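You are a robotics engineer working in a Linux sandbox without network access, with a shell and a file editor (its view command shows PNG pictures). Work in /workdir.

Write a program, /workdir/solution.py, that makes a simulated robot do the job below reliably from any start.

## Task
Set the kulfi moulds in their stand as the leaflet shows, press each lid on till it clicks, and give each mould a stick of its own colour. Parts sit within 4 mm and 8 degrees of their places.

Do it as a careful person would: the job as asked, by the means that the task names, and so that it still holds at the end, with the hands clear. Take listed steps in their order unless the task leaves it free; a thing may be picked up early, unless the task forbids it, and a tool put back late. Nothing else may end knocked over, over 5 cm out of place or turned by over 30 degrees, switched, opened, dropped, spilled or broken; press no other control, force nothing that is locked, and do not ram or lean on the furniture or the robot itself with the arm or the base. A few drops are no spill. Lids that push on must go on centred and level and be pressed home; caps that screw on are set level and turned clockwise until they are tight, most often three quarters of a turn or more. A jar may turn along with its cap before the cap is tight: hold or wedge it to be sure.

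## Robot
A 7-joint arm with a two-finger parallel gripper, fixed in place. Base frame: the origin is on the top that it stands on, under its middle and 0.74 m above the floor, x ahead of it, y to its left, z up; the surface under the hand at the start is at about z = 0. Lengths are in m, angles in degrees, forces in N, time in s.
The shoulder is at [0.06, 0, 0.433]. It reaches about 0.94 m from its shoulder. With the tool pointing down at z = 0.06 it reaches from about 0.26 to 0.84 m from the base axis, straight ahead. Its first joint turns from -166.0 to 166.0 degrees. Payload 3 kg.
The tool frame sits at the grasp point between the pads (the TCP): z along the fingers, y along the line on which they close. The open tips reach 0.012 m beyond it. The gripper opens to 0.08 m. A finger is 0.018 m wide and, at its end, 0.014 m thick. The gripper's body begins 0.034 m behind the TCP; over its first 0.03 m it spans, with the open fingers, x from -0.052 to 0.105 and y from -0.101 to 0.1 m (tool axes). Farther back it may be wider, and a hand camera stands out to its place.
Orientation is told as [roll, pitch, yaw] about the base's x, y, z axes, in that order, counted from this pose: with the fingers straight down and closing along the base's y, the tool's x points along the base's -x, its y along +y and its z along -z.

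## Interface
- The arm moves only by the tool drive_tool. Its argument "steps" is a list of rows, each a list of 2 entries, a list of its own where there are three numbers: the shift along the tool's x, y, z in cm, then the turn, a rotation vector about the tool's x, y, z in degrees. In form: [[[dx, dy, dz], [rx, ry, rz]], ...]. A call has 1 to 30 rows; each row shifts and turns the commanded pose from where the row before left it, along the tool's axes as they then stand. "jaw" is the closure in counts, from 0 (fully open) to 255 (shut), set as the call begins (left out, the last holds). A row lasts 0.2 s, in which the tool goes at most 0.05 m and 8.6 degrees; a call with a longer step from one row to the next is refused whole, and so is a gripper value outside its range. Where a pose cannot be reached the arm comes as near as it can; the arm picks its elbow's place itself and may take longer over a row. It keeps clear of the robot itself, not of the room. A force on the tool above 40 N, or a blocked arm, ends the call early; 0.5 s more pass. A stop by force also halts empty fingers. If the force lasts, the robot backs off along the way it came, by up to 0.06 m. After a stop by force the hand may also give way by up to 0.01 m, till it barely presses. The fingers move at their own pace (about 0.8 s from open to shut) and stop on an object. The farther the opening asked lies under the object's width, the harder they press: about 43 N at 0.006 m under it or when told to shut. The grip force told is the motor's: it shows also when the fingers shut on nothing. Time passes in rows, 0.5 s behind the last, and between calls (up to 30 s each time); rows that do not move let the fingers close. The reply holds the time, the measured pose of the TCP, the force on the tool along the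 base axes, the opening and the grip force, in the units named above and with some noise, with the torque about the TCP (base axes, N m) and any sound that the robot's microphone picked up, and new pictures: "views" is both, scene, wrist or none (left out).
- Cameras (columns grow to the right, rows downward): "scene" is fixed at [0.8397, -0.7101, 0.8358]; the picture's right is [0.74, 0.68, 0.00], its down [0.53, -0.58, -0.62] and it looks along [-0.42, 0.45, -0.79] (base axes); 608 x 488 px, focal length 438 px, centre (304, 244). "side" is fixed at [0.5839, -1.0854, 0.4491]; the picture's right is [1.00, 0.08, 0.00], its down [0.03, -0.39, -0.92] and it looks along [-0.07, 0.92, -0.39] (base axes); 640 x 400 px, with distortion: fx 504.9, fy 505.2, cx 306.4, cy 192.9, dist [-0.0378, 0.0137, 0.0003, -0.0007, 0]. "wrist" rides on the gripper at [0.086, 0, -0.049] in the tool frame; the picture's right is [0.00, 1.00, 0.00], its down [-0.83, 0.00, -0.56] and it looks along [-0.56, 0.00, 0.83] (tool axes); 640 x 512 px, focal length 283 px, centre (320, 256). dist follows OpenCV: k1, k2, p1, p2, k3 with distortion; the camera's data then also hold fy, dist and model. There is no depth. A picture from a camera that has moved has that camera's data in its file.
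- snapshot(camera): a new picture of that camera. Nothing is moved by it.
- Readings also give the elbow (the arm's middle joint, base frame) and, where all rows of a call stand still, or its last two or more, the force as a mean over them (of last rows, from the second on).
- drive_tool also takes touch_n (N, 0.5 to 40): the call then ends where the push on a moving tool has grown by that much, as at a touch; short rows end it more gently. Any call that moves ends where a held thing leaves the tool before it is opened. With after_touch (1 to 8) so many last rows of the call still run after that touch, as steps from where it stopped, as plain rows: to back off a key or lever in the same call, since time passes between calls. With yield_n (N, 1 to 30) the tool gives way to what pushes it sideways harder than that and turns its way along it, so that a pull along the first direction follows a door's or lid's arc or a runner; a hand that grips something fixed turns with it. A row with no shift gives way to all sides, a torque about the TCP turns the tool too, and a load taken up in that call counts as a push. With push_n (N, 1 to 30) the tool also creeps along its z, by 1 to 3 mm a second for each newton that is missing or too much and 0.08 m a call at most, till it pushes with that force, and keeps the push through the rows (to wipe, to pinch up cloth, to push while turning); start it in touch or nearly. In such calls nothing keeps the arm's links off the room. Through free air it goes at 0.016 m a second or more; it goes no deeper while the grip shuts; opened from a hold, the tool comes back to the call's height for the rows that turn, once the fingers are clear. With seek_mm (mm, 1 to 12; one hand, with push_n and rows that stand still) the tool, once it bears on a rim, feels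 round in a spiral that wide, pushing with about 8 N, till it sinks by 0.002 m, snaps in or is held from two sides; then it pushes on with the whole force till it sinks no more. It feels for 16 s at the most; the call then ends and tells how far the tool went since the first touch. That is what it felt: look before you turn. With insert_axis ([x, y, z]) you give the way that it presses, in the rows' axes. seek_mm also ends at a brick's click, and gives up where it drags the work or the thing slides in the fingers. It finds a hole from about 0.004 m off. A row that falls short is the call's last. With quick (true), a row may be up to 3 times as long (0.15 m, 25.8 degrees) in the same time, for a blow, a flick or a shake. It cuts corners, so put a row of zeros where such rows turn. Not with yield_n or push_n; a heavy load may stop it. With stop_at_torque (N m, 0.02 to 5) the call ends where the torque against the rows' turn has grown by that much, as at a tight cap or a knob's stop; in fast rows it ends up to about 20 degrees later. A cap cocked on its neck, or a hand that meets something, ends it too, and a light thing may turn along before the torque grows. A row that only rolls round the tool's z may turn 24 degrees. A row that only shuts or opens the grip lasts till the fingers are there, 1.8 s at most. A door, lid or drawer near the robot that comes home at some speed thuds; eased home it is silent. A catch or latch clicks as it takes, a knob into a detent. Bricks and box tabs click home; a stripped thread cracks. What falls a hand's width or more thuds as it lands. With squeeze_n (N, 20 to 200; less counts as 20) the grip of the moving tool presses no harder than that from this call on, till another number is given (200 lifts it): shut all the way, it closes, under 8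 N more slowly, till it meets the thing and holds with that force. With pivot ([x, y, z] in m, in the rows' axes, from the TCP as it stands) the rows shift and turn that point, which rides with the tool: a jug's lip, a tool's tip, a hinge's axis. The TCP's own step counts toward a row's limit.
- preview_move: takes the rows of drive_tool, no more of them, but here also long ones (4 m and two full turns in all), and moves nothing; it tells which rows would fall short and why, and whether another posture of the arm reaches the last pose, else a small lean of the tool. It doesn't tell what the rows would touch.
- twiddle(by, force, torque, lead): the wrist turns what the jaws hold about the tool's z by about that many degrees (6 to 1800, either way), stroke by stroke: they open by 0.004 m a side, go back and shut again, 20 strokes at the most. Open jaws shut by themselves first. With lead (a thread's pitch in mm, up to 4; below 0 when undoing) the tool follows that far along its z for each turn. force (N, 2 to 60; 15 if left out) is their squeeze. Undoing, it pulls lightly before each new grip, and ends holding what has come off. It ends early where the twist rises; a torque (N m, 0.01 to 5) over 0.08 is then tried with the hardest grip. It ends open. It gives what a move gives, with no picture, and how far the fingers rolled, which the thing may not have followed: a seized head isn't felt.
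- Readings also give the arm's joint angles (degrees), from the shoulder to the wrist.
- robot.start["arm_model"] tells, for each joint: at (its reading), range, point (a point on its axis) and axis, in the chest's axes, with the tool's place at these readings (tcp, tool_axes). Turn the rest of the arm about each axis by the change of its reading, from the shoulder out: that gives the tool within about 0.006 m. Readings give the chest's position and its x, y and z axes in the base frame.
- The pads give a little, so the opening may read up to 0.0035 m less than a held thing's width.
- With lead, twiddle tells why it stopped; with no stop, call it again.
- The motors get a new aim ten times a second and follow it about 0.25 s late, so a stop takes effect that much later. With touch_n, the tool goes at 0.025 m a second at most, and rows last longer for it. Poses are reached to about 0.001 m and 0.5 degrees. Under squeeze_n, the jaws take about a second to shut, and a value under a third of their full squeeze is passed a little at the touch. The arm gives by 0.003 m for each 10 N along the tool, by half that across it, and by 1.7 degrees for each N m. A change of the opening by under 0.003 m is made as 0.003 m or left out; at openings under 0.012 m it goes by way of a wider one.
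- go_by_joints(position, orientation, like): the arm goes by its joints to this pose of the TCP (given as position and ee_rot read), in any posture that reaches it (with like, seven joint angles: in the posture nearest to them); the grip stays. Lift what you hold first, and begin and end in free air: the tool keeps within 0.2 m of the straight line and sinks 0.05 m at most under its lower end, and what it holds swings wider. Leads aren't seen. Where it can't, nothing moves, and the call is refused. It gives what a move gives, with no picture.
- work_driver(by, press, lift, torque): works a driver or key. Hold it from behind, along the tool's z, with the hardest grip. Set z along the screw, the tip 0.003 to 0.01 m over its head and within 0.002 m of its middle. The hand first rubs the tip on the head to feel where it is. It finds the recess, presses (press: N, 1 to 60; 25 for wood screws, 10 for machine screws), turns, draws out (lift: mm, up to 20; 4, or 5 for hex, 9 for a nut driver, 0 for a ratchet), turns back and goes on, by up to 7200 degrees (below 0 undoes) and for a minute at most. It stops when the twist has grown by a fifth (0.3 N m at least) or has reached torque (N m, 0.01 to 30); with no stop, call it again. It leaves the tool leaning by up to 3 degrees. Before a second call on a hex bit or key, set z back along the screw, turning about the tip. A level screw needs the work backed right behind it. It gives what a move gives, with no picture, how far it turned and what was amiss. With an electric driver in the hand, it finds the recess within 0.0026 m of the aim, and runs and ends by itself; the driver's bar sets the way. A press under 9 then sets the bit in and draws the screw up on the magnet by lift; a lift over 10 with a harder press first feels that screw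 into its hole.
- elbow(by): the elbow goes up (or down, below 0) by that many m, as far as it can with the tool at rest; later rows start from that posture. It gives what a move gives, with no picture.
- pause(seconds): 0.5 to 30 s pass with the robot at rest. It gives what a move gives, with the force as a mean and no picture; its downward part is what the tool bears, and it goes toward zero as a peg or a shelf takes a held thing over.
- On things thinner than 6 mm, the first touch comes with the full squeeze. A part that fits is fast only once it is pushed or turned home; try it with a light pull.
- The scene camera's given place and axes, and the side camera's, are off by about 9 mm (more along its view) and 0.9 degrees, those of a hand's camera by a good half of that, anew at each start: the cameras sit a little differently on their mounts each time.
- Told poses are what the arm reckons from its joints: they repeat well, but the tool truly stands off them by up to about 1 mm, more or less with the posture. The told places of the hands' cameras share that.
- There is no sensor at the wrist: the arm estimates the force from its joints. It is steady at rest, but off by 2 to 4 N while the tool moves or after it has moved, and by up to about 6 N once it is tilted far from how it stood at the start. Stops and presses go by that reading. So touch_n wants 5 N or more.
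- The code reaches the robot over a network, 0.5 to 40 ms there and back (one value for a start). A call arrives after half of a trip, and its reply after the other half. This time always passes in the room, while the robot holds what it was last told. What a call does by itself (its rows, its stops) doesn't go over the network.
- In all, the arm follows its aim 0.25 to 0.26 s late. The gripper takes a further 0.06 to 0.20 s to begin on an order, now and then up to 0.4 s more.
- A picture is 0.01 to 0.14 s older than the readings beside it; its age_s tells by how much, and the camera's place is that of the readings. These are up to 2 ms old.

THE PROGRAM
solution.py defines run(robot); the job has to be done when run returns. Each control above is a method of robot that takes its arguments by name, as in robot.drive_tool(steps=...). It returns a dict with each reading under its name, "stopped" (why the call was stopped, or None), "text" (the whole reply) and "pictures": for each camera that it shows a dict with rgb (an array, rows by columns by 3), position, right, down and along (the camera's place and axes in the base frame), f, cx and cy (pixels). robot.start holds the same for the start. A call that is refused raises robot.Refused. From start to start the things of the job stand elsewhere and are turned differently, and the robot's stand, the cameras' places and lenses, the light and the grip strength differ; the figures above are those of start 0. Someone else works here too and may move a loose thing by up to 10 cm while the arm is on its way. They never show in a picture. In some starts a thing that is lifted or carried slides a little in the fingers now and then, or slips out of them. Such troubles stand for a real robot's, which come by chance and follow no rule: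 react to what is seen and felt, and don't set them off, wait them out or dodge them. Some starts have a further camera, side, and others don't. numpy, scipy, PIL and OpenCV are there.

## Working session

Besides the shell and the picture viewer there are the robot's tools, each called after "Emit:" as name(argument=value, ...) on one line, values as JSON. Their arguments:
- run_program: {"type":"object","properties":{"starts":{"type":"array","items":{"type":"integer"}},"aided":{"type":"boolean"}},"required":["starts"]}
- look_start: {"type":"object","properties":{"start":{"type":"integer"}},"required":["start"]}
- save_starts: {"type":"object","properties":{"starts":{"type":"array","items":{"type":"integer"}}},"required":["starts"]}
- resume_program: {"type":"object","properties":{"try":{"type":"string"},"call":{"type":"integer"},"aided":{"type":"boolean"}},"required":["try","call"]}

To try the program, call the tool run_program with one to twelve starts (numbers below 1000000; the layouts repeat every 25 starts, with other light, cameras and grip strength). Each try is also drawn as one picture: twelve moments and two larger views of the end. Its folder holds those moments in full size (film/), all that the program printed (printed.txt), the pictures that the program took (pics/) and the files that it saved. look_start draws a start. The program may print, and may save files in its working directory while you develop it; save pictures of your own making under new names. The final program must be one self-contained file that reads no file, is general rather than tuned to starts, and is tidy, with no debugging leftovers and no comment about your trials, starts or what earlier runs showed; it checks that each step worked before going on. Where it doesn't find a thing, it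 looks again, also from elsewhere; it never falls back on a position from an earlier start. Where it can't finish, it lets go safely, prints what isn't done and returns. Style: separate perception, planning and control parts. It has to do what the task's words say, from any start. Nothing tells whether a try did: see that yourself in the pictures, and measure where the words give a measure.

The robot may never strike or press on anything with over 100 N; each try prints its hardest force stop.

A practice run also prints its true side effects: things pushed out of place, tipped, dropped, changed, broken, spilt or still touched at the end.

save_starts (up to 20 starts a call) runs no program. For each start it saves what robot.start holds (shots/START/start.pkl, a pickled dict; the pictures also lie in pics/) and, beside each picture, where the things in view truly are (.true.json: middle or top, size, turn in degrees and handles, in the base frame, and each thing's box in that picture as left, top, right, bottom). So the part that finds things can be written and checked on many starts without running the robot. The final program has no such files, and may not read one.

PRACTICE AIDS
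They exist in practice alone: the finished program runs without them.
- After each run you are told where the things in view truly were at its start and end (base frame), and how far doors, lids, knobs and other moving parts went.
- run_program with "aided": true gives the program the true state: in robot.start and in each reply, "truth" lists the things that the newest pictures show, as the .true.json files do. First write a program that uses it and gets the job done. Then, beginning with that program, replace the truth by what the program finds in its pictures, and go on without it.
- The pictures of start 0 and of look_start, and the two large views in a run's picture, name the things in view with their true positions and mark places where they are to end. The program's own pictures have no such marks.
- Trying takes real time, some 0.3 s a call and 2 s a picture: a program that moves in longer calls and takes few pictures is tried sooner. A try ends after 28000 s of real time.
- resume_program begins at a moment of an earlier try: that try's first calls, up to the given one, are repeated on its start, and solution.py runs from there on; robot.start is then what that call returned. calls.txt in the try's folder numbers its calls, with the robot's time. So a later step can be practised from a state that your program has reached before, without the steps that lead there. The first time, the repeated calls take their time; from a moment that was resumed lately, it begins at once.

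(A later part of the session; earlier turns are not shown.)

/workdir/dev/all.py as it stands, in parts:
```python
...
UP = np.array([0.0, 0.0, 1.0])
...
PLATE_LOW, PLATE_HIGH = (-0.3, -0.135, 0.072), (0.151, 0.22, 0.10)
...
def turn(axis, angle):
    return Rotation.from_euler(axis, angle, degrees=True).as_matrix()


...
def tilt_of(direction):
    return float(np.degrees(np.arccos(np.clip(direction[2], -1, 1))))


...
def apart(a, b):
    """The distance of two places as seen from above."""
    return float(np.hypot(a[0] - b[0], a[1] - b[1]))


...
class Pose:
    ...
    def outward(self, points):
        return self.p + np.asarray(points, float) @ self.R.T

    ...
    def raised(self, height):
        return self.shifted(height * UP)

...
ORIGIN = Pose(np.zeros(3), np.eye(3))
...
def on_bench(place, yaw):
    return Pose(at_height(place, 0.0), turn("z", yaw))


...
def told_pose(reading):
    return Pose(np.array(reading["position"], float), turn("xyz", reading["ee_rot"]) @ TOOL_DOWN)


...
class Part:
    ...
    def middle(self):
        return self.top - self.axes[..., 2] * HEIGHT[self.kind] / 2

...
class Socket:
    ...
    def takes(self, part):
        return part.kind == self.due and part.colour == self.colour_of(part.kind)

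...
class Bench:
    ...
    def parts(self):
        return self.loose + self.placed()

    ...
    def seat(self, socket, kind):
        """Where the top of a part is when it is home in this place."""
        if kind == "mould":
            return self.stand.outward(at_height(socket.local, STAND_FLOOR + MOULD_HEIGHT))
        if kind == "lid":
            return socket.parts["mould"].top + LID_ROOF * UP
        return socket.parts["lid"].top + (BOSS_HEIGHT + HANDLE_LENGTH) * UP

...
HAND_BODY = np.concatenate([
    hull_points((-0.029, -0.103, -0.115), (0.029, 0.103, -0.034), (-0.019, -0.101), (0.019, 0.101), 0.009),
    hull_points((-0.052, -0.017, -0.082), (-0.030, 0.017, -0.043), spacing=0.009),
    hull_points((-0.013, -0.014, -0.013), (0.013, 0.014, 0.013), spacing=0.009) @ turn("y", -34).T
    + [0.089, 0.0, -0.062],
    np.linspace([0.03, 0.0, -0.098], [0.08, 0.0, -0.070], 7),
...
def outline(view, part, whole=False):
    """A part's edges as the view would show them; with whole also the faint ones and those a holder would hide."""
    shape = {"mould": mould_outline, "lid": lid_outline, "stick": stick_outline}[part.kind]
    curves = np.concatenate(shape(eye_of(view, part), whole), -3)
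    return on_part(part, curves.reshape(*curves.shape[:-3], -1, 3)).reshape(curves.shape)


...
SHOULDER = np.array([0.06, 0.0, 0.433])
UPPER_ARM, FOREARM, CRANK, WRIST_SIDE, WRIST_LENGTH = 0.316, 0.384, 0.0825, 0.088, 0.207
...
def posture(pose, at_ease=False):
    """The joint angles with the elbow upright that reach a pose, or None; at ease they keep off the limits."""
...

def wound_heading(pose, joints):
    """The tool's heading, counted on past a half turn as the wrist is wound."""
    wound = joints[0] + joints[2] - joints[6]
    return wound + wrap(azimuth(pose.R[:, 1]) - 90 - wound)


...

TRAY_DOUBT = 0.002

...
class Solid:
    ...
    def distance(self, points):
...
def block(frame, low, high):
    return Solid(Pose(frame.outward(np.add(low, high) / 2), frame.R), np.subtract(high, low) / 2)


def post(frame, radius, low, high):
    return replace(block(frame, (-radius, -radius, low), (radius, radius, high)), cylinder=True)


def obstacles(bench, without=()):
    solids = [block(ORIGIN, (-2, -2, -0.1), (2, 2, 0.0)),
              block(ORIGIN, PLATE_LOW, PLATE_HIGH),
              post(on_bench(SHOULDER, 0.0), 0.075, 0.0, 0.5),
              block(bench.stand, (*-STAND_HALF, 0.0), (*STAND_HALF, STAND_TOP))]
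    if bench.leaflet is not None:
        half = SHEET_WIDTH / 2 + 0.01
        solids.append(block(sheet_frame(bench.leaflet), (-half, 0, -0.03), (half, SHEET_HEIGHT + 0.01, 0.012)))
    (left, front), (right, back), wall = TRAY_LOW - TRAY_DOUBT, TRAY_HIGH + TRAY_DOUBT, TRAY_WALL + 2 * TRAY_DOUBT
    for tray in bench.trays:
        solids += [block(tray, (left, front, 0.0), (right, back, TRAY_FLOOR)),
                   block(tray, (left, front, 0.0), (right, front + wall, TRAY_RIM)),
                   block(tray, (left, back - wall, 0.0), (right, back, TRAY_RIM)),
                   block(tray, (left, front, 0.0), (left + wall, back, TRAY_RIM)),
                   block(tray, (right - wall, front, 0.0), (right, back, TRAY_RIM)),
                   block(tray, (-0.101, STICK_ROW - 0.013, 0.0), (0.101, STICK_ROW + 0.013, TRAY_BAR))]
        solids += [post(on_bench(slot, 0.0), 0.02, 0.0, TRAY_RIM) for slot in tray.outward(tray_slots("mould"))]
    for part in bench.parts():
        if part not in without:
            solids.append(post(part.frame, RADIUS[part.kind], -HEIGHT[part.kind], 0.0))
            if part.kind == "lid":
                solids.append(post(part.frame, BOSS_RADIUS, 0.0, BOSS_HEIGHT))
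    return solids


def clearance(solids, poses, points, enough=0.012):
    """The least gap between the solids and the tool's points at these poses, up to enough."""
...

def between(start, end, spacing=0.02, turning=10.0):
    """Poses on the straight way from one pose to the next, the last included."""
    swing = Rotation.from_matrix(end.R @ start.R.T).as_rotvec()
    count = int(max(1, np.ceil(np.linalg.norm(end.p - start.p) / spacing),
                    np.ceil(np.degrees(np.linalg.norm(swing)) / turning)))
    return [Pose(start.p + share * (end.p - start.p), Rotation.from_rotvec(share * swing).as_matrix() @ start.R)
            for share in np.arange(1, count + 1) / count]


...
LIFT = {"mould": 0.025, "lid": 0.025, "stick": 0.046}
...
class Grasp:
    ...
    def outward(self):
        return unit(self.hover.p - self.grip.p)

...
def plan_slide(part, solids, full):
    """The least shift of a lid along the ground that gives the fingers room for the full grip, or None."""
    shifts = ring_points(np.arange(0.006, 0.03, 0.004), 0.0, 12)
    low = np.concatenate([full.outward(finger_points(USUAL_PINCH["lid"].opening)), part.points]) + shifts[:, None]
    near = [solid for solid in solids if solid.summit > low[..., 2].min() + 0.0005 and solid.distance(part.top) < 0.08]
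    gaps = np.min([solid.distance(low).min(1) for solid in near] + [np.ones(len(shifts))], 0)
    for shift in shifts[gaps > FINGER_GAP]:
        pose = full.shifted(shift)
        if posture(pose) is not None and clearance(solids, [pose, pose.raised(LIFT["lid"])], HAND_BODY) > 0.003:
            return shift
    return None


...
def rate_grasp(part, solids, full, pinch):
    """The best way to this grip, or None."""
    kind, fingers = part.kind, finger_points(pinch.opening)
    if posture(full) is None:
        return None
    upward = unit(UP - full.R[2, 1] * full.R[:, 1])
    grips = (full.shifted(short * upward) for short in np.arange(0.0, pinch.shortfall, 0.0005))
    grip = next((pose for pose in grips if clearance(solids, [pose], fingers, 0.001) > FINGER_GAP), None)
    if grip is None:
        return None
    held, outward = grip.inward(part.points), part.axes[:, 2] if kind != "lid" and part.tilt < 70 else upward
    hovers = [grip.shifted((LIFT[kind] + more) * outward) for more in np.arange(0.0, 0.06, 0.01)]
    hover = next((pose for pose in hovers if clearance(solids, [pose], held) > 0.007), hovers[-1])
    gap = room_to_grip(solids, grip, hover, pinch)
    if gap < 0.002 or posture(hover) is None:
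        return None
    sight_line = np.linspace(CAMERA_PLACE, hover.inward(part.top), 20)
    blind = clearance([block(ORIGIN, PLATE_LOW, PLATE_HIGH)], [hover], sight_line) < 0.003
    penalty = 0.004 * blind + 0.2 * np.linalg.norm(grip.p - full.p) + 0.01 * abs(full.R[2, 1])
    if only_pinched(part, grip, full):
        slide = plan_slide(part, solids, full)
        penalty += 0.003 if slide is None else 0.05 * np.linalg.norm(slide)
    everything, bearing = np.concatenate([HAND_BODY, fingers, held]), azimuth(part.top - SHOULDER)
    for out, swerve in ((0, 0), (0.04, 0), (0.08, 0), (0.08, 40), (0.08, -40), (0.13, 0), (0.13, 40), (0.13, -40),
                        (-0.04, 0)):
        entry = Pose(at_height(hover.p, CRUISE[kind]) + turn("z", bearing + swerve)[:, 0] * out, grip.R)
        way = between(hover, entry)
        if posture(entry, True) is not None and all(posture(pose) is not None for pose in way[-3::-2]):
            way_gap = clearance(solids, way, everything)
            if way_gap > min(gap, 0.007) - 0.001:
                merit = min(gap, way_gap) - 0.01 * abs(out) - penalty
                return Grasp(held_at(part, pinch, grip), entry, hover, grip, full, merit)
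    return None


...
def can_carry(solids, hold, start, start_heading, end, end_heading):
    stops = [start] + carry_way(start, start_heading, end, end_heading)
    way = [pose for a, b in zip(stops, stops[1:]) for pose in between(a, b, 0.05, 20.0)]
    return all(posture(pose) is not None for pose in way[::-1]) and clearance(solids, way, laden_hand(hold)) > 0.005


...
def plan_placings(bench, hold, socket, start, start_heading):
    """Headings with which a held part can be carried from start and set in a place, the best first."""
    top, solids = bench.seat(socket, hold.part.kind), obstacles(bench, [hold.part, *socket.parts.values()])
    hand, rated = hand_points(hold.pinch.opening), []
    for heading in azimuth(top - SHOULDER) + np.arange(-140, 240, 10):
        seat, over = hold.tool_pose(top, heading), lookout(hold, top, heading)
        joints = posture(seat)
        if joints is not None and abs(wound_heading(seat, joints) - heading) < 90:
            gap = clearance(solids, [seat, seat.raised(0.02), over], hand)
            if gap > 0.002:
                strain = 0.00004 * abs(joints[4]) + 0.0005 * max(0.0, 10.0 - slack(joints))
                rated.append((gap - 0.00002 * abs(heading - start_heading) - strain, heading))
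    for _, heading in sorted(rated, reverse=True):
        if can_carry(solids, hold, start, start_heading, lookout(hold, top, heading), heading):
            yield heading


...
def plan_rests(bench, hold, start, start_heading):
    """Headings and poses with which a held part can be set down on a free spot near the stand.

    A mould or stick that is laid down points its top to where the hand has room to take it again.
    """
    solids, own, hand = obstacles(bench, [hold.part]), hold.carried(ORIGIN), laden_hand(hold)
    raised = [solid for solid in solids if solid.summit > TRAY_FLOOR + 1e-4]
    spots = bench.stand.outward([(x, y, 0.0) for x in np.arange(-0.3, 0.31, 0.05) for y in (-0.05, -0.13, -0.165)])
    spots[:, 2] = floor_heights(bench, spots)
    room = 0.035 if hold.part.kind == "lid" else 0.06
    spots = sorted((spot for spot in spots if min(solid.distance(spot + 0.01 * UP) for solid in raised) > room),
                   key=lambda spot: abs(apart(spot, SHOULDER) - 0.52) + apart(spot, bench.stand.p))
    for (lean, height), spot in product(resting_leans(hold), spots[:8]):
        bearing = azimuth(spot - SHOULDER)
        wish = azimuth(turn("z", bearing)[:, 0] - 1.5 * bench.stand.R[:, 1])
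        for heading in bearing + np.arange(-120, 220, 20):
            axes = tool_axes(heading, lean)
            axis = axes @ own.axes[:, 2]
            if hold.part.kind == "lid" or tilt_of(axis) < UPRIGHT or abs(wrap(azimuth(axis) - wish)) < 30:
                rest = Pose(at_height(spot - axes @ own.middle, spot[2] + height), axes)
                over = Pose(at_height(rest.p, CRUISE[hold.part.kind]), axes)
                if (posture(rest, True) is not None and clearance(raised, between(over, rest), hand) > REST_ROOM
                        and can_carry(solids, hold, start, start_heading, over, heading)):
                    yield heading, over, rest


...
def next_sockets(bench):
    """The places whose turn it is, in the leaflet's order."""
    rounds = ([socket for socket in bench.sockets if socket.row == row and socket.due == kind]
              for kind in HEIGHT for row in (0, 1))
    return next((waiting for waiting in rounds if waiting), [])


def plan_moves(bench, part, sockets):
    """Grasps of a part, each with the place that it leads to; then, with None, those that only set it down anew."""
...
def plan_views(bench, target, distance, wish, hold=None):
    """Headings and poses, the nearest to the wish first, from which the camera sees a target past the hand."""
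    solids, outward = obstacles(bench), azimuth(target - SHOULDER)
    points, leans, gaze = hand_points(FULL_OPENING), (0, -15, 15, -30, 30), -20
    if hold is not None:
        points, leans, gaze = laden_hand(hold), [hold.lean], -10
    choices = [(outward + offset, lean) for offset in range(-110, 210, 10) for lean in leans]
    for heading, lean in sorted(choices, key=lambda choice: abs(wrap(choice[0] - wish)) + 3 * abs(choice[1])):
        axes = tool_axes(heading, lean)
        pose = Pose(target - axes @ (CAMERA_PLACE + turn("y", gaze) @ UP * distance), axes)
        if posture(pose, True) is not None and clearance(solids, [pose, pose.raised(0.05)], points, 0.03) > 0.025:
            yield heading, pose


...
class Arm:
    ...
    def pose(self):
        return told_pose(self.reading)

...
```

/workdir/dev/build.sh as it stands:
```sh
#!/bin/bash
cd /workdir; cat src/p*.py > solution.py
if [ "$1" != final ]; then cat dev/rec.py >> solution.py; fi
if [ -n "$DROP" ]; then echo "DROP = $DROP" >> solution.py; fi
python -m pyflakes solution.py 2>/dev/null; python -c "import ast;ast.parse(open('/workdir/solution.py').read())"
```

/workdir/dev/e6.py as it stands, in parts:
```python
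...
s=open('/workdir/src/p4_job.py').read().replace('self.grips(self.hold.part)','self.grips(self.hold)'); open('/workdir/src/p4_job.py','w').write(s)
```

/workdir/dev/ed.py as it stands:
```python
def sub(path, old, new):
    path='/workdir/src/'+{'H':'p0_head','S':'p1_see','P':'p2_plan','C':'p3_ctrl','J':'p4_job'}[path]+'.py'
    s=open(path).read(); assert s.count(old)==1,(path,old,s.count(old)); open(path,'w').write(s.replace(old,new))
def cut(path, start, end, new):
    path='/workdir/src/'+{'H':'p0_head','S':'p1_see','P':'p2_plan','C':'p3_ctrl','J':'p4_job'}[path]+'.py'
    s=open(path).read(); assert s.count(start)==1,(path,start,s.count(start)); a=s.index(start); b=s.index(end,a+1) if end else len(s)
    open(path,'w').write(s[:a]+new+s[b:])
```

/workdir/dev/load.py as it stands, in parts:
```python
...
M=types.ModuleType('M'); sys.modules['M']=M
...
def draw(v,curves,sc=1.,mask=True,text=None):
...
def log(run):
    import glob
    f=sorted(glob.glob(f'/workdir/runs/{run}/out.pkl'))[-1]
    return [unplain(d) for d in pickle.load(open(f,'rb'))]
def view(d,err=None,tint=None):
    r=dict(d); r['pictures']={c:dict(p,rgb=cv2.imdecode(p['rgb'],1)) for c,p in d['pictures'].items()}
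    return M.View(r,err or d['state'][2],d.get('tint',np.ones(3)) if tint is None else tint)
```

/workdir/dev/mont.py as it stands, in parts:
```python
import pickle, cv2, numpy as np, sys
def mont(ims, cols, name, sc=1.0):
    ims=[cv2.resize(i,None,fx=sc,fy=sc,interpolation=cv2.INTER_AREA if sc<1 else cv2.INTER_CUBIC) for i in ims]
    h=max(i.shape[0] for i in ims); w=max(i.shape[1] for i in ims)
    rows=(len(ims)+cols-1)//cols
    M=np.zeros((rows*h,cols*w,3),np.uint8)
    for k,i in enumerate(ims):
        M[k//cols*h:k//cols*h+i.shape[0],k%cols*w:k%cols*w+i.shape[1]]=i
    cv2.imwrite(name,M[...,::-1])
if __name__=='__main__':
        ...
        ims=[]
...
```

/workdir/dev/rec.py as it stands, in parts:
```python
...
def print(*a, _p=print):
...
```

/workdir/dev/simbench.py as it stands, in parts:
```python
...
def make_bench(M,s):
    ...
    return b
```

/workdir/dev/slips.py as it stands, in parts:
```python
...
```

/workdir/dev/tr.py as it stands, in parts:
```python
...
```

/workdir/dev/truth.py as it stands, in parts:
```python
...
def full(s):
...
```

```bash
cd /workdir/dev; python3 tr.py 029_start800 154 161 | cut -c1-200;  python3 tr.py 029_start800 226 262 | grep -v look_round | cut -c1-170; cat > t31.py <<'E'
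from load import *
from PIL import Image
L=log('029_start800')
d=[d for d in L[:-1] if d['n']==197][0]; b=d['state'][0]; v=view(d)
print([(str(p),p.middle.round(3),round(p.tilt)) for p in b.loose if p.kind=='mould'])
e=[d for d in L[:-1] if d['n']==199][0]; pose=M.told_pose(e); q7=np.radians(e['joint angles'][6])
side=-np.cos(q7)*pose.R[:,0]+np.sin(q7)*pose.R[:,1]
print('along',pose.R[:,2],'wrist',pose.p-.207*pose.R[:,2]-.088*side,'flange axis',pose.p-.207*pose.R[:,2],'elbow',e['elbow'],'trays',[(t.p,t.yaw) for t in b.trays],'leaflet',b.leaflet.p)
ims=[draw(v,[M.outline(v,p,True) for p in b.loose if p.kind=='mould'],1)]
im=np.array(Image.open('/workdir/runs/029_start800/film/06_378s.png').convert('RGB')); ims.append(cv2.resize(im,(640,512)))
mont(ims,2,'/workdir/view/a.png',1)
E
rm ../view/a.png; python3 t31.py
```

```text
154 pick/look 1 {'views': 'wrist'} [0.7359, -0.5023, 0.1064] [0.0, -23.8, -36.6] F[-1.1, -1.1, 0.3] w0.0558 ['mean force: [-1.12, -1.16, 0.28]']
155 pick 1 {'touch_n': 8} [0.7368, -0.502, 0.1062] [0.0, -23.8, -36.6] F[-1.8, -1.8, -0.2] w0.0558 
156 pick/close_on/descend 9 {'touch_n': 6} [0.7365, -0.5024, 0.0814] [0.0, -23.8, -36.6] F[0.3, -0.6, -0.9] w0.0558 
157 pick/close_on/set_jaws 1 {'jaw': 255, 'squeeze_n': 30} [0.7365, -0.5024, 0.0814] [0.0, -23.8, -36.5] F[0.2, -0.7, -0.8] w0.0405 ['mean force: [0.24, -0.68, -0.86]']
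158 pick 3  [0.736, -0.5021, 0.1064] [0.0, -23.8, -36.6] F[-1.1, -1.3, -2.9] w0.0405  H[-2.1  0.  -0.8]/24.0
159 pick 3  [0.7365, -0.5029, 0.2055] [0.0, -23.8, -36.6] F[-0.7, -0.7, -1.0] w0.0 ['heard: thud', 'stopped in row 3: the held thing left the tool; the commanded pose is now the measured one'] H[-2.1 
160 <module>/reorient/rise 2  [0.7362, -0.503, 0.2499] [0.0, -23.8, -36.6] F[-1.1, -0.7, -2.2] w0.0  H[-2.1  0.  -0.8]/24.0
161 _run_code/<module>/reorient/set_jaws 1 {'jaw': 0} [0.7363, -0.5031, 0.2497] [0.0, -23.8, -36.6] F[-1.7, -0.5, -2.2] w0.0801 ['mean force: [-1.74, -0.54, -2.14]']
226 pick/look 1 {'views': 'wrist'} [0.6706, -0.4992, 0.2051] [13.0, 39.5, 162.2] F[-0.3, -2.1, -2.1] w0.0561 ['mean force: [-0.35, -2.12, -2.13]', 'hardest press of base,
227 pick 6 {'touch_n': 8} [0.6699, -0.4998, 0.056] [13.0, 39.4, 162.2] F[-1.1, 0.1, -2.1] w0.0561 ['hardest press of base, trunk or arm so far: 42 N', 'stops so far: 1']
228 pick/look 1 {'views': 'wrist'} [0.6699, -0.4998, 0.0561] [13.0, 39.5, 162.2] F[-1.1, 0.2, -2.1] w0.0561 ['mean force: [-1.11, 0.15, -2.14]', 'hardest press of base, t
229 pick 1 {'touch_n': 8} [0.6698, -0.4998, 0.056] [13.0, 39.5, 162.2] F[-1.1, 0.2, -2.1] w0.0561 ['hardest press of base, trunk or arm so far: 42 N', 'stops so far: 1']
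230 pick/close_on/descend 9 {'touch_n': 6} [0.6739, -0.5036, 0.0508] [13.3, 40.3, 162.4] F[-1.5, 0.2, -2.3] w0.0561 ['the forearm leant on something, up to 44 N', 'hardes
231 pick 1  [0.6731, -0.5027, 0.0534] [13.3, 40.1, 162.4] F[-0.6, -0.8, -2.1] w0.0561 ['the forearm leant on something, up to 11 N', 'hardest press of base, trunk or arm 
232 pick 1  [0.6699, -0.4991, 0.0568] [12.9, 39.5, 162.1] F[-0.2, -0.9, -1.5] w0.0561 ['hardest press of base, trunk or arm so far: 42 N', 'stops so far: 2']
233 pick 5  [0.6696, -0.4988, 0.2057] [12.9, 39.4, 162.1] F[1.6, -1.5, -2.4] w0.0561 ['hardest press of base, trunk or arm so far: 42 N', 'stops so far: 2']
234 <module>/reorient/rise 2  [0.6706, -0.4985, 0.2506] [12.9, 39.5, 162.2] F[-1.2, 0.4, -1.7] w0.0561 ['hardest press of base, trunk or arm so far: 42 N', 'stops so far:
235 _run_code/<module>/reorient/set_jaws 1 {'jaw': 0} [0.6705, -0.4993, 0.2507] [12.9, 39.5, 162.2] F[-0.9, 0.1, -1.9] w0.0801 ['mean force: [-0.89, 0.15, -1.94]', 'harde
248 inspect_stand/look_at/fly_to/rise 6  [0.6954, -0.5003, 0.3206] [-0.1, -14.9, -78.9] F[-2.4, 0.0, -1.7] w0.0801 ['hardest press of base, trunk or arm so far: 42 N', 's
249 reorient/inspect_stand/look_at/fly_to 0  [0.4746, -0.2791, 0.32] [-0.1, 0.1, 45.9] F[-1.0, -1.1, 0.4] w0.0801 ['hardest press of base, trunk or arm so far: 42 N', 'st
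250 inspect_stand/look_at/fly_to 2  [0.4745, -0.2788, 0.2656] [0.0, 0.1, 45.9] F[-0.7, -0.3, 2.1] w0.0801 ['hardest press of base, trunk or arm so far: 42 N', 'stops so f
251 reorient/inspect_stand/look_at/look 1 {'views': 'wrist'} [0.4742, -0.2787, 0.2659] [0.0, 0.1, 45.9] F[-0.9, -0.4, 2.1] w0.0801 ['mean force: [-0.95, -0.39, 2.12]', 'h
252 choose_move/fly_to/rise 2  [0.4744, -0.2784, 0.3198] [0.0, 0.1, 45.9] F[-1.2, -2.0, -0.1] w0.0801 ['hardest press of base, trunk or arm so far: 42 N', 'stops so far: 
253 <module>/choose_move/fly_to 0  [0.6699, -0.5037, 0.3199] [0.0, -28.3, -27.0] F[-1.0, -0.6, -1.5] w0.0801 ['hardest press of base, trunk or arm so far: 42 N', 'stops s
254 <module>/choose_move/can_drive 9    F w 
255 choose_move 4  [0.67, -0.5046, 0.2048] [-0.1, -28.5, -26.8] F[-1.7, 0.1, -1.4] w0.0801 ['hardest press of base, trunk or arm so far: 42 N', 'stops so far: 2']
256 <module>/pick/set_jaws 1 {'jaw': 77} [0.6696, -0.5041, 0.2046] [-0.1, -28.4, -26.8] F[-1.7, 0.0, -1.5] w0.0561 ['mean force: [-1.75, -0.08, -1.46]', 'hardest press of
257 pick/look 1 {'views': 'wrist'} [0.6696, -0.5041, 0.2046] [-0.1, -28.5, -26.8] F[-1.8, 0.0, -1.5] w0.0561 ['mean force: [-1.74, -0.05, -1.5]', 'hardest press of base, 
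258 pick 6 {'touch_n': 8} [0.6695, -0.5043, 0.0573] [-0.1, -28.5, -26.8] F[-0.8, -0.5, -0.2] w0.0561 ['hardest press of base, trunk or arm so far: 42 N', 'stops so far: 2
259 pick/look 1 {'views': 'wrist'} [0.6693, -0.5043, 0.0573] [-0.1, -28.4, -26.8] F[-0.9, -0.4, -0.4] w0.0561 ['mean force: [-0.89, -0.43, -0.4]', 'hardest press of base,
260 pick 1 {'touch_n': 8} [0.6693, -0.5043, 0.0573] [-0.1, -28.5, -26.8] F[-0.9, -0.4, -0.4] w0.0561 ['mean force: [-0.88, -0.43, -0.38]', 'hardest press of base, trunk o
261 pick/close_on/descend 9 {'touch_n': 6} [0.6693, -0.5039, 0.0323] [-0.1, -28.5, -26.8] F[-0.5, -0.6, 0.2] w0.0561 ['hardest press of base, trunk or arm so far: 42 N', 
262 pick/close_on/set_jaws 1 {'jaw': 255, 'squeeze_n': 30} [0.6693, -0.5039, 0.0324] [-0.1, -28.4, -26.8] F[-0.4, -0.8, 0.3] w0.0405 ['mean force: [-0.44, -0.62, 0.21]', 
[('green mould', array([ 0.699, -0.519,  0.026]), 84)]
along [ 0.5321 -0.4043 -0.7439] wrist [ 0.5014 -0.3963  0.1462] flange axis [ 0.5633 -0.4208  0.2038] elbow [0.3031, -0.2189, 0.4351] trays [(array([ 0.3234, -0.066 ,  0.    ]), -37.60238931671964), (array([ 0.6889, -0.4437,  0.    ]), -50.20264360851017)] leaflet [ 0.6118 -0.0891  0.    ]
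```

View /workdir/view/a.png

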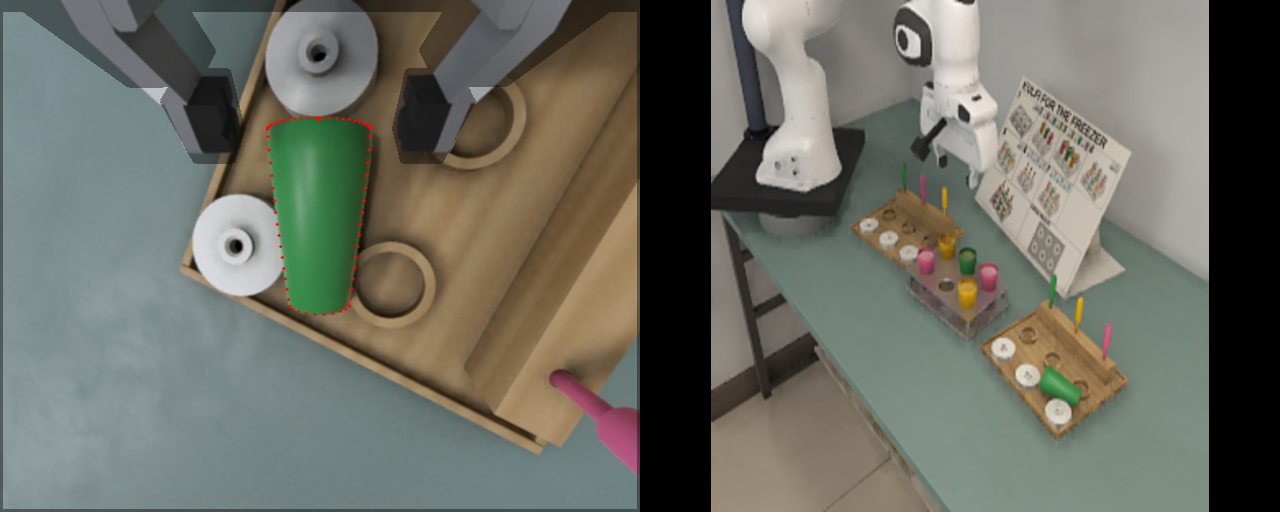

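```bash
cd /workdir/dev; python3 - <<'E'
from ed import *
sub('P','''def between(start, end''','''def can_reach(solids, pose, at_ease=False):
    """Whether the arm reaches a pose with its wrist and forearm clear of the solids."""
    joints = posture(pose, at_ease)
    return joints is not None and clearance(solids, [pose], forearm_core(joints), 0.1) > FOREARM_RADIUS


def between(start, end''')
sub('P','''def wound_heading(pose, joints):''','''def forearm_core(joints):
    """Points, in the tool's frame, round which the wrist and the forearm lie."""
    side = turn("z", -joints[6]) @ [-1.0, 0.0, 0.0]
    axes = np.array([np.cos(np.radians(joints[5])) * UP + np.sin(np.radians(joints[5])) * side, np.cross(side, UP)])
    grid = np.array(list(product(np.arange(0.0, -0.26, -0.05), np.linspace(-0.07, 0.07, 5))))
    return grid @ axes - WRIST_LENGTH * UP - WRIST_SIDE * side


def wound_heading(pose, joints):''')
sub('P','TRAY_DOUBT = 0.002','TRAY_DOUBT, FOREARM_RADIUS = 0.002, 0.065')
E
cat > t32.py <<'E'
from load import *
import glob
R=[]
for r in sorted(glob.glob('/workdir/runs/02[0-9]_*')):
    run=os.path.basename(r)
    try: L=log(run)
    except Exception: continue
    best=[]; b=None
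    for d in L[:-1]:
        if 'state' in d: b=d['state'][0]
        if 'position' not in d or b is None or b.leaflet is None or d['position'][2]>.33: continue
        if d['n']%1==0 and ('descend' in d['where'] or 'look' in d['where'] or 'carry_over' in d['where']):
            pose=M.told_pose(d); S=M.obstacles(b)
            pts=pose.outward(M.forearm_core(np.array(d['joint angles'])))
            g=[s.distance(pts).min() for s in S if s.summit>pts[:,2].min()-.12 ] or [1]
            k=[i for i,s in enumerate(S) if s.summit>pts[:,2].min()-.12] or [-1]
            best.append((round(min(g),3),k[int(np.argmin(g))],d['n'],d['where'][-4],round(M.tilt_of(-pose.R[:,2])),'leant' in d['text']))
    print(run,sorted(best)[:2],flush=True)
E
timeout 570 python3 t32.py | sed 's/np.float64//g' | sort -t'(' -k3 | head -24
```

```text
029_start801 [((0.045), 2, 319, 'pick', 12, False), ((0.047), 2, 317, 'step', 12, False)]
020_start401 [((0.046), 2, 695, 'pick', 12, False), ((0.047), 2, 693, 'step', 12, False)]
021_start511 [((0.047), 2, 1181, 'pick', 16, False), ((0.048), 2, 1179, 'step', 16, False)]
029_start806 [((0.05), 2, 317, 'step', 12, False), ((0.05), 2, 319, 'pick', 12, False)]
029_start802 [((0.055), 2, 321, 'step', 12, False), ((0.055), 2, 323, 'pick', 12, False)]
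029_start800 [((0.055), 46, 199, 'pick', 42, True), ((0.056), 46, 230, 'pick', 42, True)]
028_start745 [((0.056), 2, 317, 'step', 24, False), ((0.058), 2, 319, 'pick', 24, False)]
022_start600 [((0.058), 2, 317, 'step', 20, False), ((0.058), 2, 319, 'pick', 20, False)]
022_start601 [((0.059), 2, 319, 'pick', 12, False), ((0.06), 2, 317, 'step', 12, False)]
022_start613 [((0.059), 2, 323, 'pick', 24, False), ((0.06), 2, 321, 'step', 24, False)]
028_start767 [((0.062), 2, 158, 'step', 12, False), ((0.073), 2, 268, 'pick', 4, False)]
021_start517 [((0.062), 2, 234, 'step', 12, False), ((0.068), 2, 636, 'step', 4, False)]
028_start6 [((0.062), 2, 553, 'pick', 12, False), ((0.063), 2, 551, 'step', 12, False)]
029_start805 [((0.063), 2, 292, 'step', 4, False), ((0.064), 2, 294, 'pick', 4, False)]
022_start619 [((0.066), 2, 321, 'step', 28, False), ((0.068), 2, 323, 'pick', 28, False)]
029_start810 [((0.066), 2, 345, 'step', 16, False), ((0.067), 2, 347, 'pick', 16, False)]
021_start505 [((0.066), 2, 690, 'step', 24, False), ((0.066), 2, 692, 'pick', 24, False)]
029_start807 [((0.068), 2, 137, 'pick', 12, False), ((0.07), 2, 135, 'step', 12, False)]
022_start610 [((0.068), 2, 312, 'step', 16, False), ((0.068), 2, 314, 'pick', 16, False)]
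029_start803 [((0.069), 2, 258, 'step', 4, False), ((0.072), 2, 260, 'pick', 4, False)]
022_start604 [((0.071), 2, 143, 'step', 16, False), ((0.083), 2, 122, 'pick', 4, False)]
022_start612 [((0.071), 2, 322, 'step', 28, False), ((0.073), 2, 292, 'step', 4, False)]
022_start616 [((0.072), 2, 153, 'step', 16, False), ((0.073), 2, 321, 'step', 32, False)]
029_start808 [((0.072), 2, 320, 'step', 4, False), ((0.073), 2, 322, 'pick', 4, False)]
```

```bash
cd /workdir/dev; python3 - <<'E'
from ed import *
sub('P','''def obstacles(bench, without=()):
    solids = [block(ORIGIN, (-2, -2, -0.1), (2, 2, 0.0)),
              block(ORIGIN, PLATE_LOW, PLATE_HIGH),
              post(on_bench(SHOULDER, 0.0), 0.075, 0.0, 0.5),
''','''ROBOT_PLATE, ROBOT_COLUMN = block(ORIGIN, PLATE_LOW, PLATE_HIGH), post(on_bench(SHOULDER, 0.0), 0.075, 0.0, 0.5)


def obstacles(bench, without=()):
    solids = [block(ORIGIN, (-2, -2, -0.1), (2, 2, 0.0)), ROBOT_PLATE, ROBOT_COLUMN,
''')
sub('P','clearance([block(ORIGIN, PLATE_LOW, PLATE_HIGH)], [hover], sight_line)','clearance([ROBOT_PLATE], [hover], sight_line)')
sub('P','''    """Whether the arm reaches a pose with its wrist and forearm clear of the solids."""
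    joints = posture(pose, at_ease)
    return joints is not None and clearance(solids, [pose], forearm_core(joints), 0.1) > FOREARM_RADIUS
''','''    """Whether the arm reaches a pose with its wrist and forearm clear; of its own column it keeps clear by itself."""
    joints, solids = posture(pose, at_ease), [solid for solid in solids if solid is not ROBOT_COLUMN]
    return joints is not None and clearance(solids, [pose], forearm_core(joints), 0.1) > FOREARM_RADIUS
''')
E
sed -i 's/S=M.obstacles(b)$/S=[s for s in M.obstacles(b) if s is not M.ROBOT_COLUMN]/' t32.py; timeout 570 python3 t32.py | sed 's/np.float64//g' | sort -t'(' -k3 | head -14
```

```text
029_start800 [((0.055), 45, 199, 'pick', 42, True), ((0.056), 45, 230, 'pick', 42, True)]
022_start608 [((0.072), 30, 336, 'pick', 32, False), ((0.088), 30, 334, 'step', 32, False)]
028_start603 [((0.074), 45, 286, 'pick', 40, False), ((0.088), 45, 284, 'step', 40, False)]
029_start808 [((0.075), 30, 352, 'pick', 32, False), ((0.09), 30, 350, 'step', 32, False)]
022_start619 [((0.081), 30, 298, 'pick', 28, False), ((0.101), 30, 296, 'step', 28, False)]
020_start403 [((0.088), 45, 720, 'pick', 36, False), ((0.094), 31, 677, 'pick', 36, False)]
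029_start803 [((0.091), 31, 285, 'pick', 36, False), ((0.103), 31, 283, 'step', 36, False)]
028_start728 [((0.092), 31, 285, 'pick', 36, False), ((0.104), 31, 283, 'step', 36, False)]
022_start601 [((0.095), 24, 294, 'deepen_grip', 24, False), ((0.107), 24, 289, 'pick', 24, False)]
020_start401 [((0.097), 25, 372, 'deepen_grip', 24, False), ((0.109), 25, 367, 'pick', 24, False)]
021_start517 [((0.101), 3, 279, 'step', 52, False), ((0.101), 3, 281, 'pick', 52, False)]
021_start505 [((0.103), 3, 878, 'pick', 24, False), ((0.125), 3, 876, 'step', 24, False)]
029_start801 [((0.104), 25, 294, 'deepen_grip', 24, False), ((0.121), 25, 289, 'pick', 24, False)]
022_start621 [((0.104), 31, 294, 'deepen_grip', 24, False), ((0.111), 29, 343, 'deepen_grip', 28, False)]
```

```bash
cd /workdir/dev; python3 - <<'E'
from ed import *
sub('P','''        if posture(pose) is not None and clearance(solids, [pose, pose.raised(LIFT["lid"])], HAND_BODY) > 0.003:''',
'''        if can_reach(solids, pose) and clearance(solids, [pose, pose.raised(LIFT["lid"])], HAND_BODY) > 0.003:''')
sub('P','''    if posture(full) is None:
        return None
    upward''','''    if not can_reach(solids, full):
        return None
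    upward''')
sub('P','''    if gap < 0.002 or posture(hover) is None:''','''    if gap < 0.002 or not can_reach(solids, hover):''')
sub('P','''all(posture(pose) is not None for pose in way[-3::-2]):''','''all(can_reach(solids, pose) for pose in way[::-2]):''')
sub('P','''    return all(posture(pose) is not None for pose in way[::-1]) and''','''    return all(can_reach(solids, pose) for pose in way[::-1]) and''')
sub('P','''            if gap > 0.002:
                strain''','''            if gap > 0.002 and can_reach(solids, seat):
                strain''')
sub('P','''                if (posture(rest, True) is not None and clearance''','''                if (can_reach(solids, rest, True) and clearance''')
sub('P','''        if posture(pose, True) is not None and clearance(solids, [pose, pose.raised(0.05)]''','''        if can_reach(solids, pose, True) and clearance(solids, [pose, pose.raised(0.05)]''')
E
cat cover.py | head -50; cat > t33.py <<'E'
from load import *
from itertools import islice
L=log('029_start800')
d=[d for d in L[:-1] if d['n']==192][0]; b=[e for e in L[:-1] if e['n']<=192 and 'state' in e][-1]['state'][0]; b.attempts=[]
p=[p for p in b.loose if p.kind=='mould'][0]; p.doubtful=False
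t=time.time()
for g,s in islice(M.plan_moves(b,p,[s for s in b.sockets if s.takes(p)]),4):
    print(s,g.full.p,M.tilt_of(-g.full.R[:,2]),M.posture(g.full),g.hold.lean,time.time()-t)
E
python3 t33.py
```

```text
# planner coverage for dropped parts: cover.py KIND POSE N [seed]
from load import *
from simbench import make_bench
from dataclasses import replace
VERB=os.environ.get('V')
def state(s,kind,rng):
    b=make_bench(M,s); b.leaflet=M.on_bench(b.stand.outward([0,.22,0]),b.stand.yaw)
    n=list(M.HEIGHT).index(kind)*6+int(rng.integers(6))
    for i in range(n+1):
        w=M.next_sockets(b)
        p,so=next((p,so) for p in sorted(b.loose,key=lambda p:abs(M.apart(p.top,M.SHOULDER)-.52)) for so in w if so.takes(p))
        b.loose.remove(p)
        if i==n: return b,p,so
        p.top=M.seat_of(b,so,p.kind); so.parts[p.kind]=p
def lay(b,p,xy,az,pose):
    ax={'up':M.UP,'flip':-M.UP+[1e-6,0,0]}.get(pose)
    if ax is None:
        el={'mould':5.4,'stick':0,'lid':0}[p.kind]; ax=M.turn('z',az)@M.turn('y',-el)@[1,0,0]
    q=p.laid(M.at_height(xy,0),M.unit(ax)); z=M.floor_heights(b,q.middle[None])[0]
    return q.moved((z-q.points[:,2].min()+(.004 if pose=='flip' and p.kind=='lid' else 0))*M.UP)
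def dense(q): return np.concatenate([q.points,np.linspace(q.top,q.top-q.axes[:,2]*M.HEIGHT[q.kind],30)])
def sample(s,kind,pose,rng):
    b,p,so=state(s,kind,rng); sol=M.obstacles(b)
    while True:
        t=rng.random()**2; xy=p.top*(1-t)+b.stand.p*t+rng.normal(size=3)*.05
        q=lay(b,p,xy,rng.uniform(0,360),pose)
        if M.clearance(sol,[M.ORIGIN],dense(q))>-.0016: return b,q
def settle(b,q):
    if q.tilt<(12 if q.kind=='mould' else 70) and q.kind!='stick': return lay(b,q,q.middle,0,'up')
    if q.tilt>(160 if q.kind=='mould' else 100) and q.kind!='stick': return lay(b,q,q.middle,0,'flip')
    return lay(b,q,q.middle,M.azimuth(q.axes[:,2]),'lie')
def solve(b,q):
    trace=[]
    for k in range(4):
        b.loose.append(q); so=[s for s in M.next_sockets(b) if s.takes(q)]
        g,so=next(M.plan_moves(b,q,so),(None,None)); b.loose.remove(q)
        if g is None: return trace+['NONE']
        if so: return trace+['direct%d'%g.hold.lean]
        h=g.hold
        _,_,rest=next(M.plan_rests(b,h,g.entry,M.wound_heading(g.entry,M.posture(g.entry))))
        c=h.carried(rest); trace.append('') if 0 else 0; q=settle(b,c); VERB and print(round(c.tilt),c.points[:,2].min().round(3),b.stand.inward(c.middle).round(2)); trace.append('down%d%s>%.0f'%(h.lean,'E'*h.pinch.endwise,q.tilt))
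    return trace+['LOOP']
if __name__=='__main__':
    kind,pose,N=sys.argv[1],sys.argv[2],int(sys.argv[3]); seed=int(sys.argv[4]) if len(sys.argv)>4 else 0
    from collections import Counter
    C=Counter(); T=[]
    for i in range(seed,seed+N):
        rng=np.random.default_rng(i); b,q=sample(i%25,kind,pose,rng); t=time.time(); tr=solve(b,q); T.append(time.time()-t)
        C[(len(tr),tr[-1][:4])]+=1
        if tr[-1][0]!='d' or len(tr)>2:
front middle place [ 0.6695 -0.5036  0.0322] 33.50772217515093 [ -41.062    75.0507   -0.1382   71.9425  -14.1882   -0.5168 -184.    ] 52.0 0.6436460018157959
front middle place [ 0.6694 -0.5042  0.0324] 28.25053319220229 [-38.3685  74.4324   0.5533  68.4567  27.9939  10.58   -38.    ] -56.0 0.6899480819702148
front middle place [ 0.6697 -0.5037  0.0323] 29.731989978959533 [ -40.542    74.4519   -0.2642   70.7028  -13.73      5.3005 -184.    ] 56.0 0.7346086502075195
front middle place [ 0.6699 -0.5038  0.0324] 26.0165302182308 [-40.0814  74.2598  -0.3141  68.7949 -13.3809  11.3867  -4.    ] -59.99999999999999 0.7845075130462646
```

```bash
cd /workdir/dev; sed -i 's/M.seat_of(b,so,p.kind)/b.seat(so,p.kind)/' cover.py; cat > planall.py <<'E'
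from load import *
from simbench import make_bench
for s in range(int(sys.argv[1]),int(sys.argv[2])):
    b=make_bench(M,s); b.leaflet=M.on_bench(b.stand.outward([0,.22,0]),b.stand.yaw); out=[]; t=time.time()
    for i in range(18):
        w=M.next_sockets(b)
        p=next(p for p in sorted(b.loose,key=lambda p:abs(M.apart(p.top,M.SHOULDER)-.52)) if any(so.takes(p) for so in w))
        g,so=next(M.plan_moves(b,p,[so for so in w if so.takes(p)]),(None,None))
        out.append('NONE' if g is None else 'rest' if so is None else '%d'%g.hold.lean)
        so=so or next(so for so in w if so.takes(p))
        b.loose.remove(p); p.top=b.seat(so,p.kind); so.parts[p.kind]=p
    print(s,' '.join(out),'%.0fs'%(time.time()-t),flush=True)
E
(timeout 550 python3 planall.py 0 13 > /tmp/pa.txt &  timeout 550 python3 planall.py 13 25 > /tmp/pb.txt; wait); cat /tmp/pa.txt /tmp/pb.txt
```

```text
0 0 0 0 0 -15 24 0 0 0 -4 28 -28 0 0 0 0 -12 28 11s
1 0 0 0 0 -8 15 0 0 0 0 24 -12 0 0 0 0 0 19 9s
2 0 0 0 0 -4 19 0 0 0 0 19 -15 0 0 0 0 0 24 11s
3 0 0 0 0 12 24 0 0 0 -4 -36 -28 0 0 0 0 0 28 11s
4 0 0 0 4 -24 19 0 0 0 -3 15 -31 0 0 0 -4 4 31 13s
5 0 0 0 0 -12 12 0 0 0 15 -3 -24 0 0 0 0 0 15 11s
6 0 0 0 0 -4 15 -4 0 0 0 19 -12 0 0 0 0 0 19 12s
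7 0 0 0 4 12 24 0 0 0 -3 15 -28 0 0 0 -4 3 28 12s
8 0 0 0 0 -8 19 0 0 0 -4 -31 -36 0 0 0 0 0 19 13s
9 0 0 0 0 -3 24 0 0 0 0 28 12 0 0 0 0 0 24 12s
10 0 0 0 0 -4 15 0 0 0 0 19 -15 0 0 0 0 0 24 10s
11 0 0 0 0 -8 19 0 0 0 -3 19 -15 0 0 0 0 0 24 11s
12 0 0 0 0 -8 12 0 0 0 12 -3 -28 0 0 0 0 0 19 14s
13 0 0 0 4 19 28 0 0 0 -8 24 -28 0 0 0 -15 4 36 11s
14 0 0 0 4 -28 19 0 0 0 -8 24 -31 0 0 0 0 4 31 14s
15 0 0 0 0 -8 12 0 0 0 -4 12 -28 0 0 0 0 0 19 11s
16 0 0 0 4 12 -15 0 0 0 8 -12 -31 0 0 0 0 0 12 13s
17 0 0 0 0 19 -12 0 0 0 -4 -28 -40 0 0 0 0 -4 0 14s
18 0 0 0 0 8 24 0 0 0 -4 28 -24 0 0 0 0 4 31 10s
19 0 0 0 4 -28 24 0 0 0 -4 28 -31 0 0 0 0 0 19 15s
20 0 0 0 0 -8 12 0 0 0 12 -4 -28 0 0 0 0 0 15 13s
21 0 0 0 0 12 24 0 0 0 -4 24 -28 0 0 0 0 0 24 13s
22 0 0 0 4 -12 15 0 0 0 -8 28 -31 0 0 0 0 0 15 14s
23 0 0 0 0 -4 15 0 0 0 -4 12 -28 0 0 0 0 0 24 12s
24 0 0 0 0 12 19 0 0 0 -3 19 -28 0 0 0 0 0 24 14s
```

```bash
cd /workdir/dev; (timeout 560 python3 cover.py mould lie 40 > /tmp/pa.txt &  timeout 560 python3 cover.py stick lie 40 > /tmp/pb.txt; wait); tail -n 8 /tmp/pa.txt /tmp/pb.txt | cut -c1-200
```

```text
==> /tmp/pa.txt <==
8 ['NONE'] r0.22 dir-11 tray [-0.153  0.014] 68 stand [-0.41  0.03] 12s
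17 ['NONE'] r0.16 dir91 tray [-0.054 -0.153] -107 stand [ 0.23 -0.11] 9s
18 ['NONE'] r1.00 dir34 tray [-0.215  0.049] -162 stand [-0.48  0.05] 1s
31 ['NONE'] r0.79 dir80 tray [-0.035 -0.008] -115 stand [-0.28  0.05] 6s
32 ['NONE'] r0.92 dir59 tray [0.143 0.05 ] 85 stand [ 0.43 -0.01] 1s
34 ['NONE'] r0.34 dir37 tray [ 0.047 -0.008] 72 stand [-0.2   0.01] 13s
39 ['NONE'] r0.93 dir-93 tray [ 0.168 -0.019] -77 stand [0.44 0.04] 1s
mould lie {(1, 'dire'): 7, (1, 'NONE'): 10, (2, 'dire'): 23} time mean 5.4 max 13.3

==> /tmp/pb.txt <==
29 ['NONE'] r0.98 dir-23 tray [0.178 0.108] 8 stand [ 0.49 -0.05] 1s
30 ['NONE'] r0.51 dir45 tray [-0.202  0.129] -177 stand [0.06 0.09] 12s
31 ['NONE'] r0.71 dir-6 tray [0.094 0.118] 147 stand [-0.15  0.17] 3s
32 ['NONE'] r0.89 dir162 tray [0.074 0.123] -166 stand [0.4  0.09] 1s
33 ['NONE'] r0.87 dir-85 tray [0.08  0.155] -72 stand [0.33 0.19] 1s
36 ['NONE'] r0.50 dir36 tray [-0.178  0.144] 167 stand [0.08 0.09] 11s
39 ['NONE'] r0.95 dir-97 tray [0.169 0.042] -77 stand [0.45 0.1 ] 1s
stick lie {(2, 'dire'): 14, (1, 'NONE'): 22, (1, 'dire'): 4} time mean 5.1 max 12.4
```

```bash
cd /workdir/dev; sed 's/^VERB=/M.FOREARM_RADIUS=-1; VERB=/' cover.py > cover0.py; (timeout 560 python3 cover0.py mould lie 40 > /tmp/pa0.txt &  timeout 560 python3 cover0.py stick lie 40 > /tmp/pb0.txt; wait); tail -qn 1 /tmp/pa0.txt /tmp/pb0.txt | cut -c1-200; python3 slips.py 022 028 029 | cut -c1-200 | tail -30
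```

```text
mould lie {(1, 'dire'): 7, (1, 'NONE'): 10, (2, 'dire'): 23} time mean 5.5 max 13.6
stick lie {(2, 'dire'): 14, (1, 'NONE'): 22, (1, 'dire'): 4} time mean 6.1 max 13.1
022_start604 406 step/pick/move/drive ('green stick', 0, array([ 0.0001,  0.    , -0.0116])) from [0.7597, 0.2553, 0.1004] to [0.7591, 0.2552, 0.1464] w 0.0124 0.0 t since grip 1.4 [] placed 14
022_start621 298 step/pick/move/drive ('white lid', 24, array([ 0.0054, -0.    ,  0.005 ])) from [0.8714, 0.1206, 0.0542] to [0.8852, 0.0988, 0.1609] w 0.0467 0.0197 t since grip 2.6 ['heard: thud'] p
028_start12 43 step/pick/move/drive ('yellow mould', 0, array([ 0.0001,  0.    , -0.0012])) from [0.7075, 0.1891, 0.0818] to [0.7076, 0.1888, 0.1065] w 0.041 0.0 t since grip 1.4 [] placed 0
028_start12 93 ease_in/lower/descend/drive ('yellow mould', 0, array([ 0.0003,  0.0006, -0.0021])) from [0.4548, 0.1994, 0.1328] to [0.4555, 0.1988, 0.0955] w 0.0407 0.0 t since grip 12.8 [] placed 0
028_start12 584 step/set_down/descend/drive ('yellow mould', -11, array([ 0.0011,  0.0002, -0.0024])) from [0.581, 0.0065, 0.0929] to [0.5809, 0.006, 0.087] w 0.0407 0.004 t since grip 36.8 [] placed 
028_start12 586 <module>/work/reorient/set_jaws None from [0.5803, 0.0051, 0.2506] to [0.5805, 0.0052, 0.2505] w 0.004 0.0799 t since grip 39.8 ['heard: thud'] placed 2
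028_start12 588 reorient/inspect_stand/look_at/fly_to None from [0.5805, 0.0046, 0.3205] to [0.5233, 0.1696, 0.32] w 0.0799 0.0799 t since grip 45.8 ['heard: thud, thud'] placed 2
028_start12 783 step/pick/move/drive ('yellow mould', 0, array([-0.0002,  0.    , -0.0009])) from [0.4422, 0.2113, 0.1339] to [0.4421, 0.2111, 0.2053] w 0.041 0.0115 t since grip 2.6 [] placed 2
028_start6 90 step/pick/move/drive ('pink mould', 0, array([-0.0002,  0.    , -0.0013])) from [0.3594, 0.0168, 0.1063] to [0.386, 0.0186, 0.171] w 0.0412 0.0 t since grip 2.1 [] placed 2
028_start6 609 step/pick/move/drive ('yellow stick', 0, array([-0.0003,  0.    , -0.0114])) from [0.4045, -0.0283, 0.1006] to [0.4044, -0.0281, 0.1466] w 0.0123 0.0 t since grip 1.4 [] placed 13
028_start767 432 step/pick/move/drive ('yellow stick', 0, array([ 0.    ,  0.    , -0.0113])) from [0.3329, -0.0803, 0.1007] to [0.3326, -0.0808, 0.1464] w 0.0122 0.0 t since grip 1.2 [] placed 15
029_start800 159 step/pick/move/drive ('green mould', 24, array([-0.0021,  0.    , -0.0008])) from [0.736, -0.5021, 0.1064] to [0.7365, -0.5029, 0.2055] w 0.0405 0.0 t since grip 2.5 ['heard: thud'] p
029_start800 599 step/pick/move/drive ('green stick', -12, array([ 0.003, -0.   , -0.011])) from [0.2999, 0.0316, 0.1006] to [0.3007, 0.0315, 0.1457] w 0.0123 0.0 t since grip 1.5 [] placed 16
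029_start802 355 step/pick/move/drive ('green stick', 0, array([ 0.0003,  0.    , -0.0119])) from [0.3288, -0.3046, 0.1001] to [0.3285, -0.3049, 0.1463] w 0.0122 0.0 t since grip 1.2 [] placed 12
029_start802 397 step/pick/move/drive ('green stick', 0, array([ 0.0005, -0.    , -0.0115])) from [0.3285, -0.3016, 0.0996] to [0.3266, -0.2992, 0.1409] w 0.0122 0.0 t since grip 1.2 [] placed 12
029_start804 433 step/pick/move/drive ('green stick', 0, array([-0.    ,  0.    , -0.0117])) from [0.759, 0.2564, 0.1003] to [0.7591, 0.2564, 0.146] w 0.0125 0.0 t since grip 1.3 [] placed 14
029_start809 66 step/pick/move/drive ('yellow mould', 0, array([ 0.0003,  0.    , -0.0017])) from [0.7226, 0.2016, 0.0813] to [0.7219, 0.2011, 0.1064] w 0.0416 0.0275 t since grip 1.4 [] placed 1
```

```bash
cd /workdir; dev/build.sh final; awk 'length>120{print FILENAME": "FNR": "length}' src/*.py; python3 - <<'E'
import ast,re,collections
s=open('/workdir/solution.py').read(); t=ast.parse(s)
names=set()
for n in t.body:
    if isinstance(n,ast.Assign):
        for x in ast.walk(n.targets[0]):
            if isinstance(x,ast.Name): names.add(x.id)
for n in ast.walk(t):
    if isinstance(n,(ast.FunctionDef,ast.ClassDef)): names.add(n.name)
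print([n for n in names if len(re.findall(r'\b'+n+r'\b',s))<2])
E
python3 -m pyflakes solution.py; python3 -m pycodestyle --max-line-length=120 solution.py 2>&1 | head; grep -n "#" solution.py | grep -v "====\|----" | cut -c1-150
```

```text
src/p1_see.py: 483: 121
[]
python3.13: No module named pycodestyle
18:# The kit and its geometry
338:# Perception: pictures and edges
509:# Perception: the outlines of the things
622:        # At a grazing angle the wall mirrors the bench, so its lower part counts only when seen from the side.
640:# Perception: moulds, lids and sticks
894:# Perception: the stand and the leaflet
1074:# Planning: the arm's reach
1150:# Planning: keeping clear
1241:# Planning: grasps and ways
1288:    # A lid is low: the pads' foremost corner goes across its middle, almost to its far face.
1497:# Planning: where to look from
1533:# Control
1653:# The job
python3.13: No module named pyflakes
```

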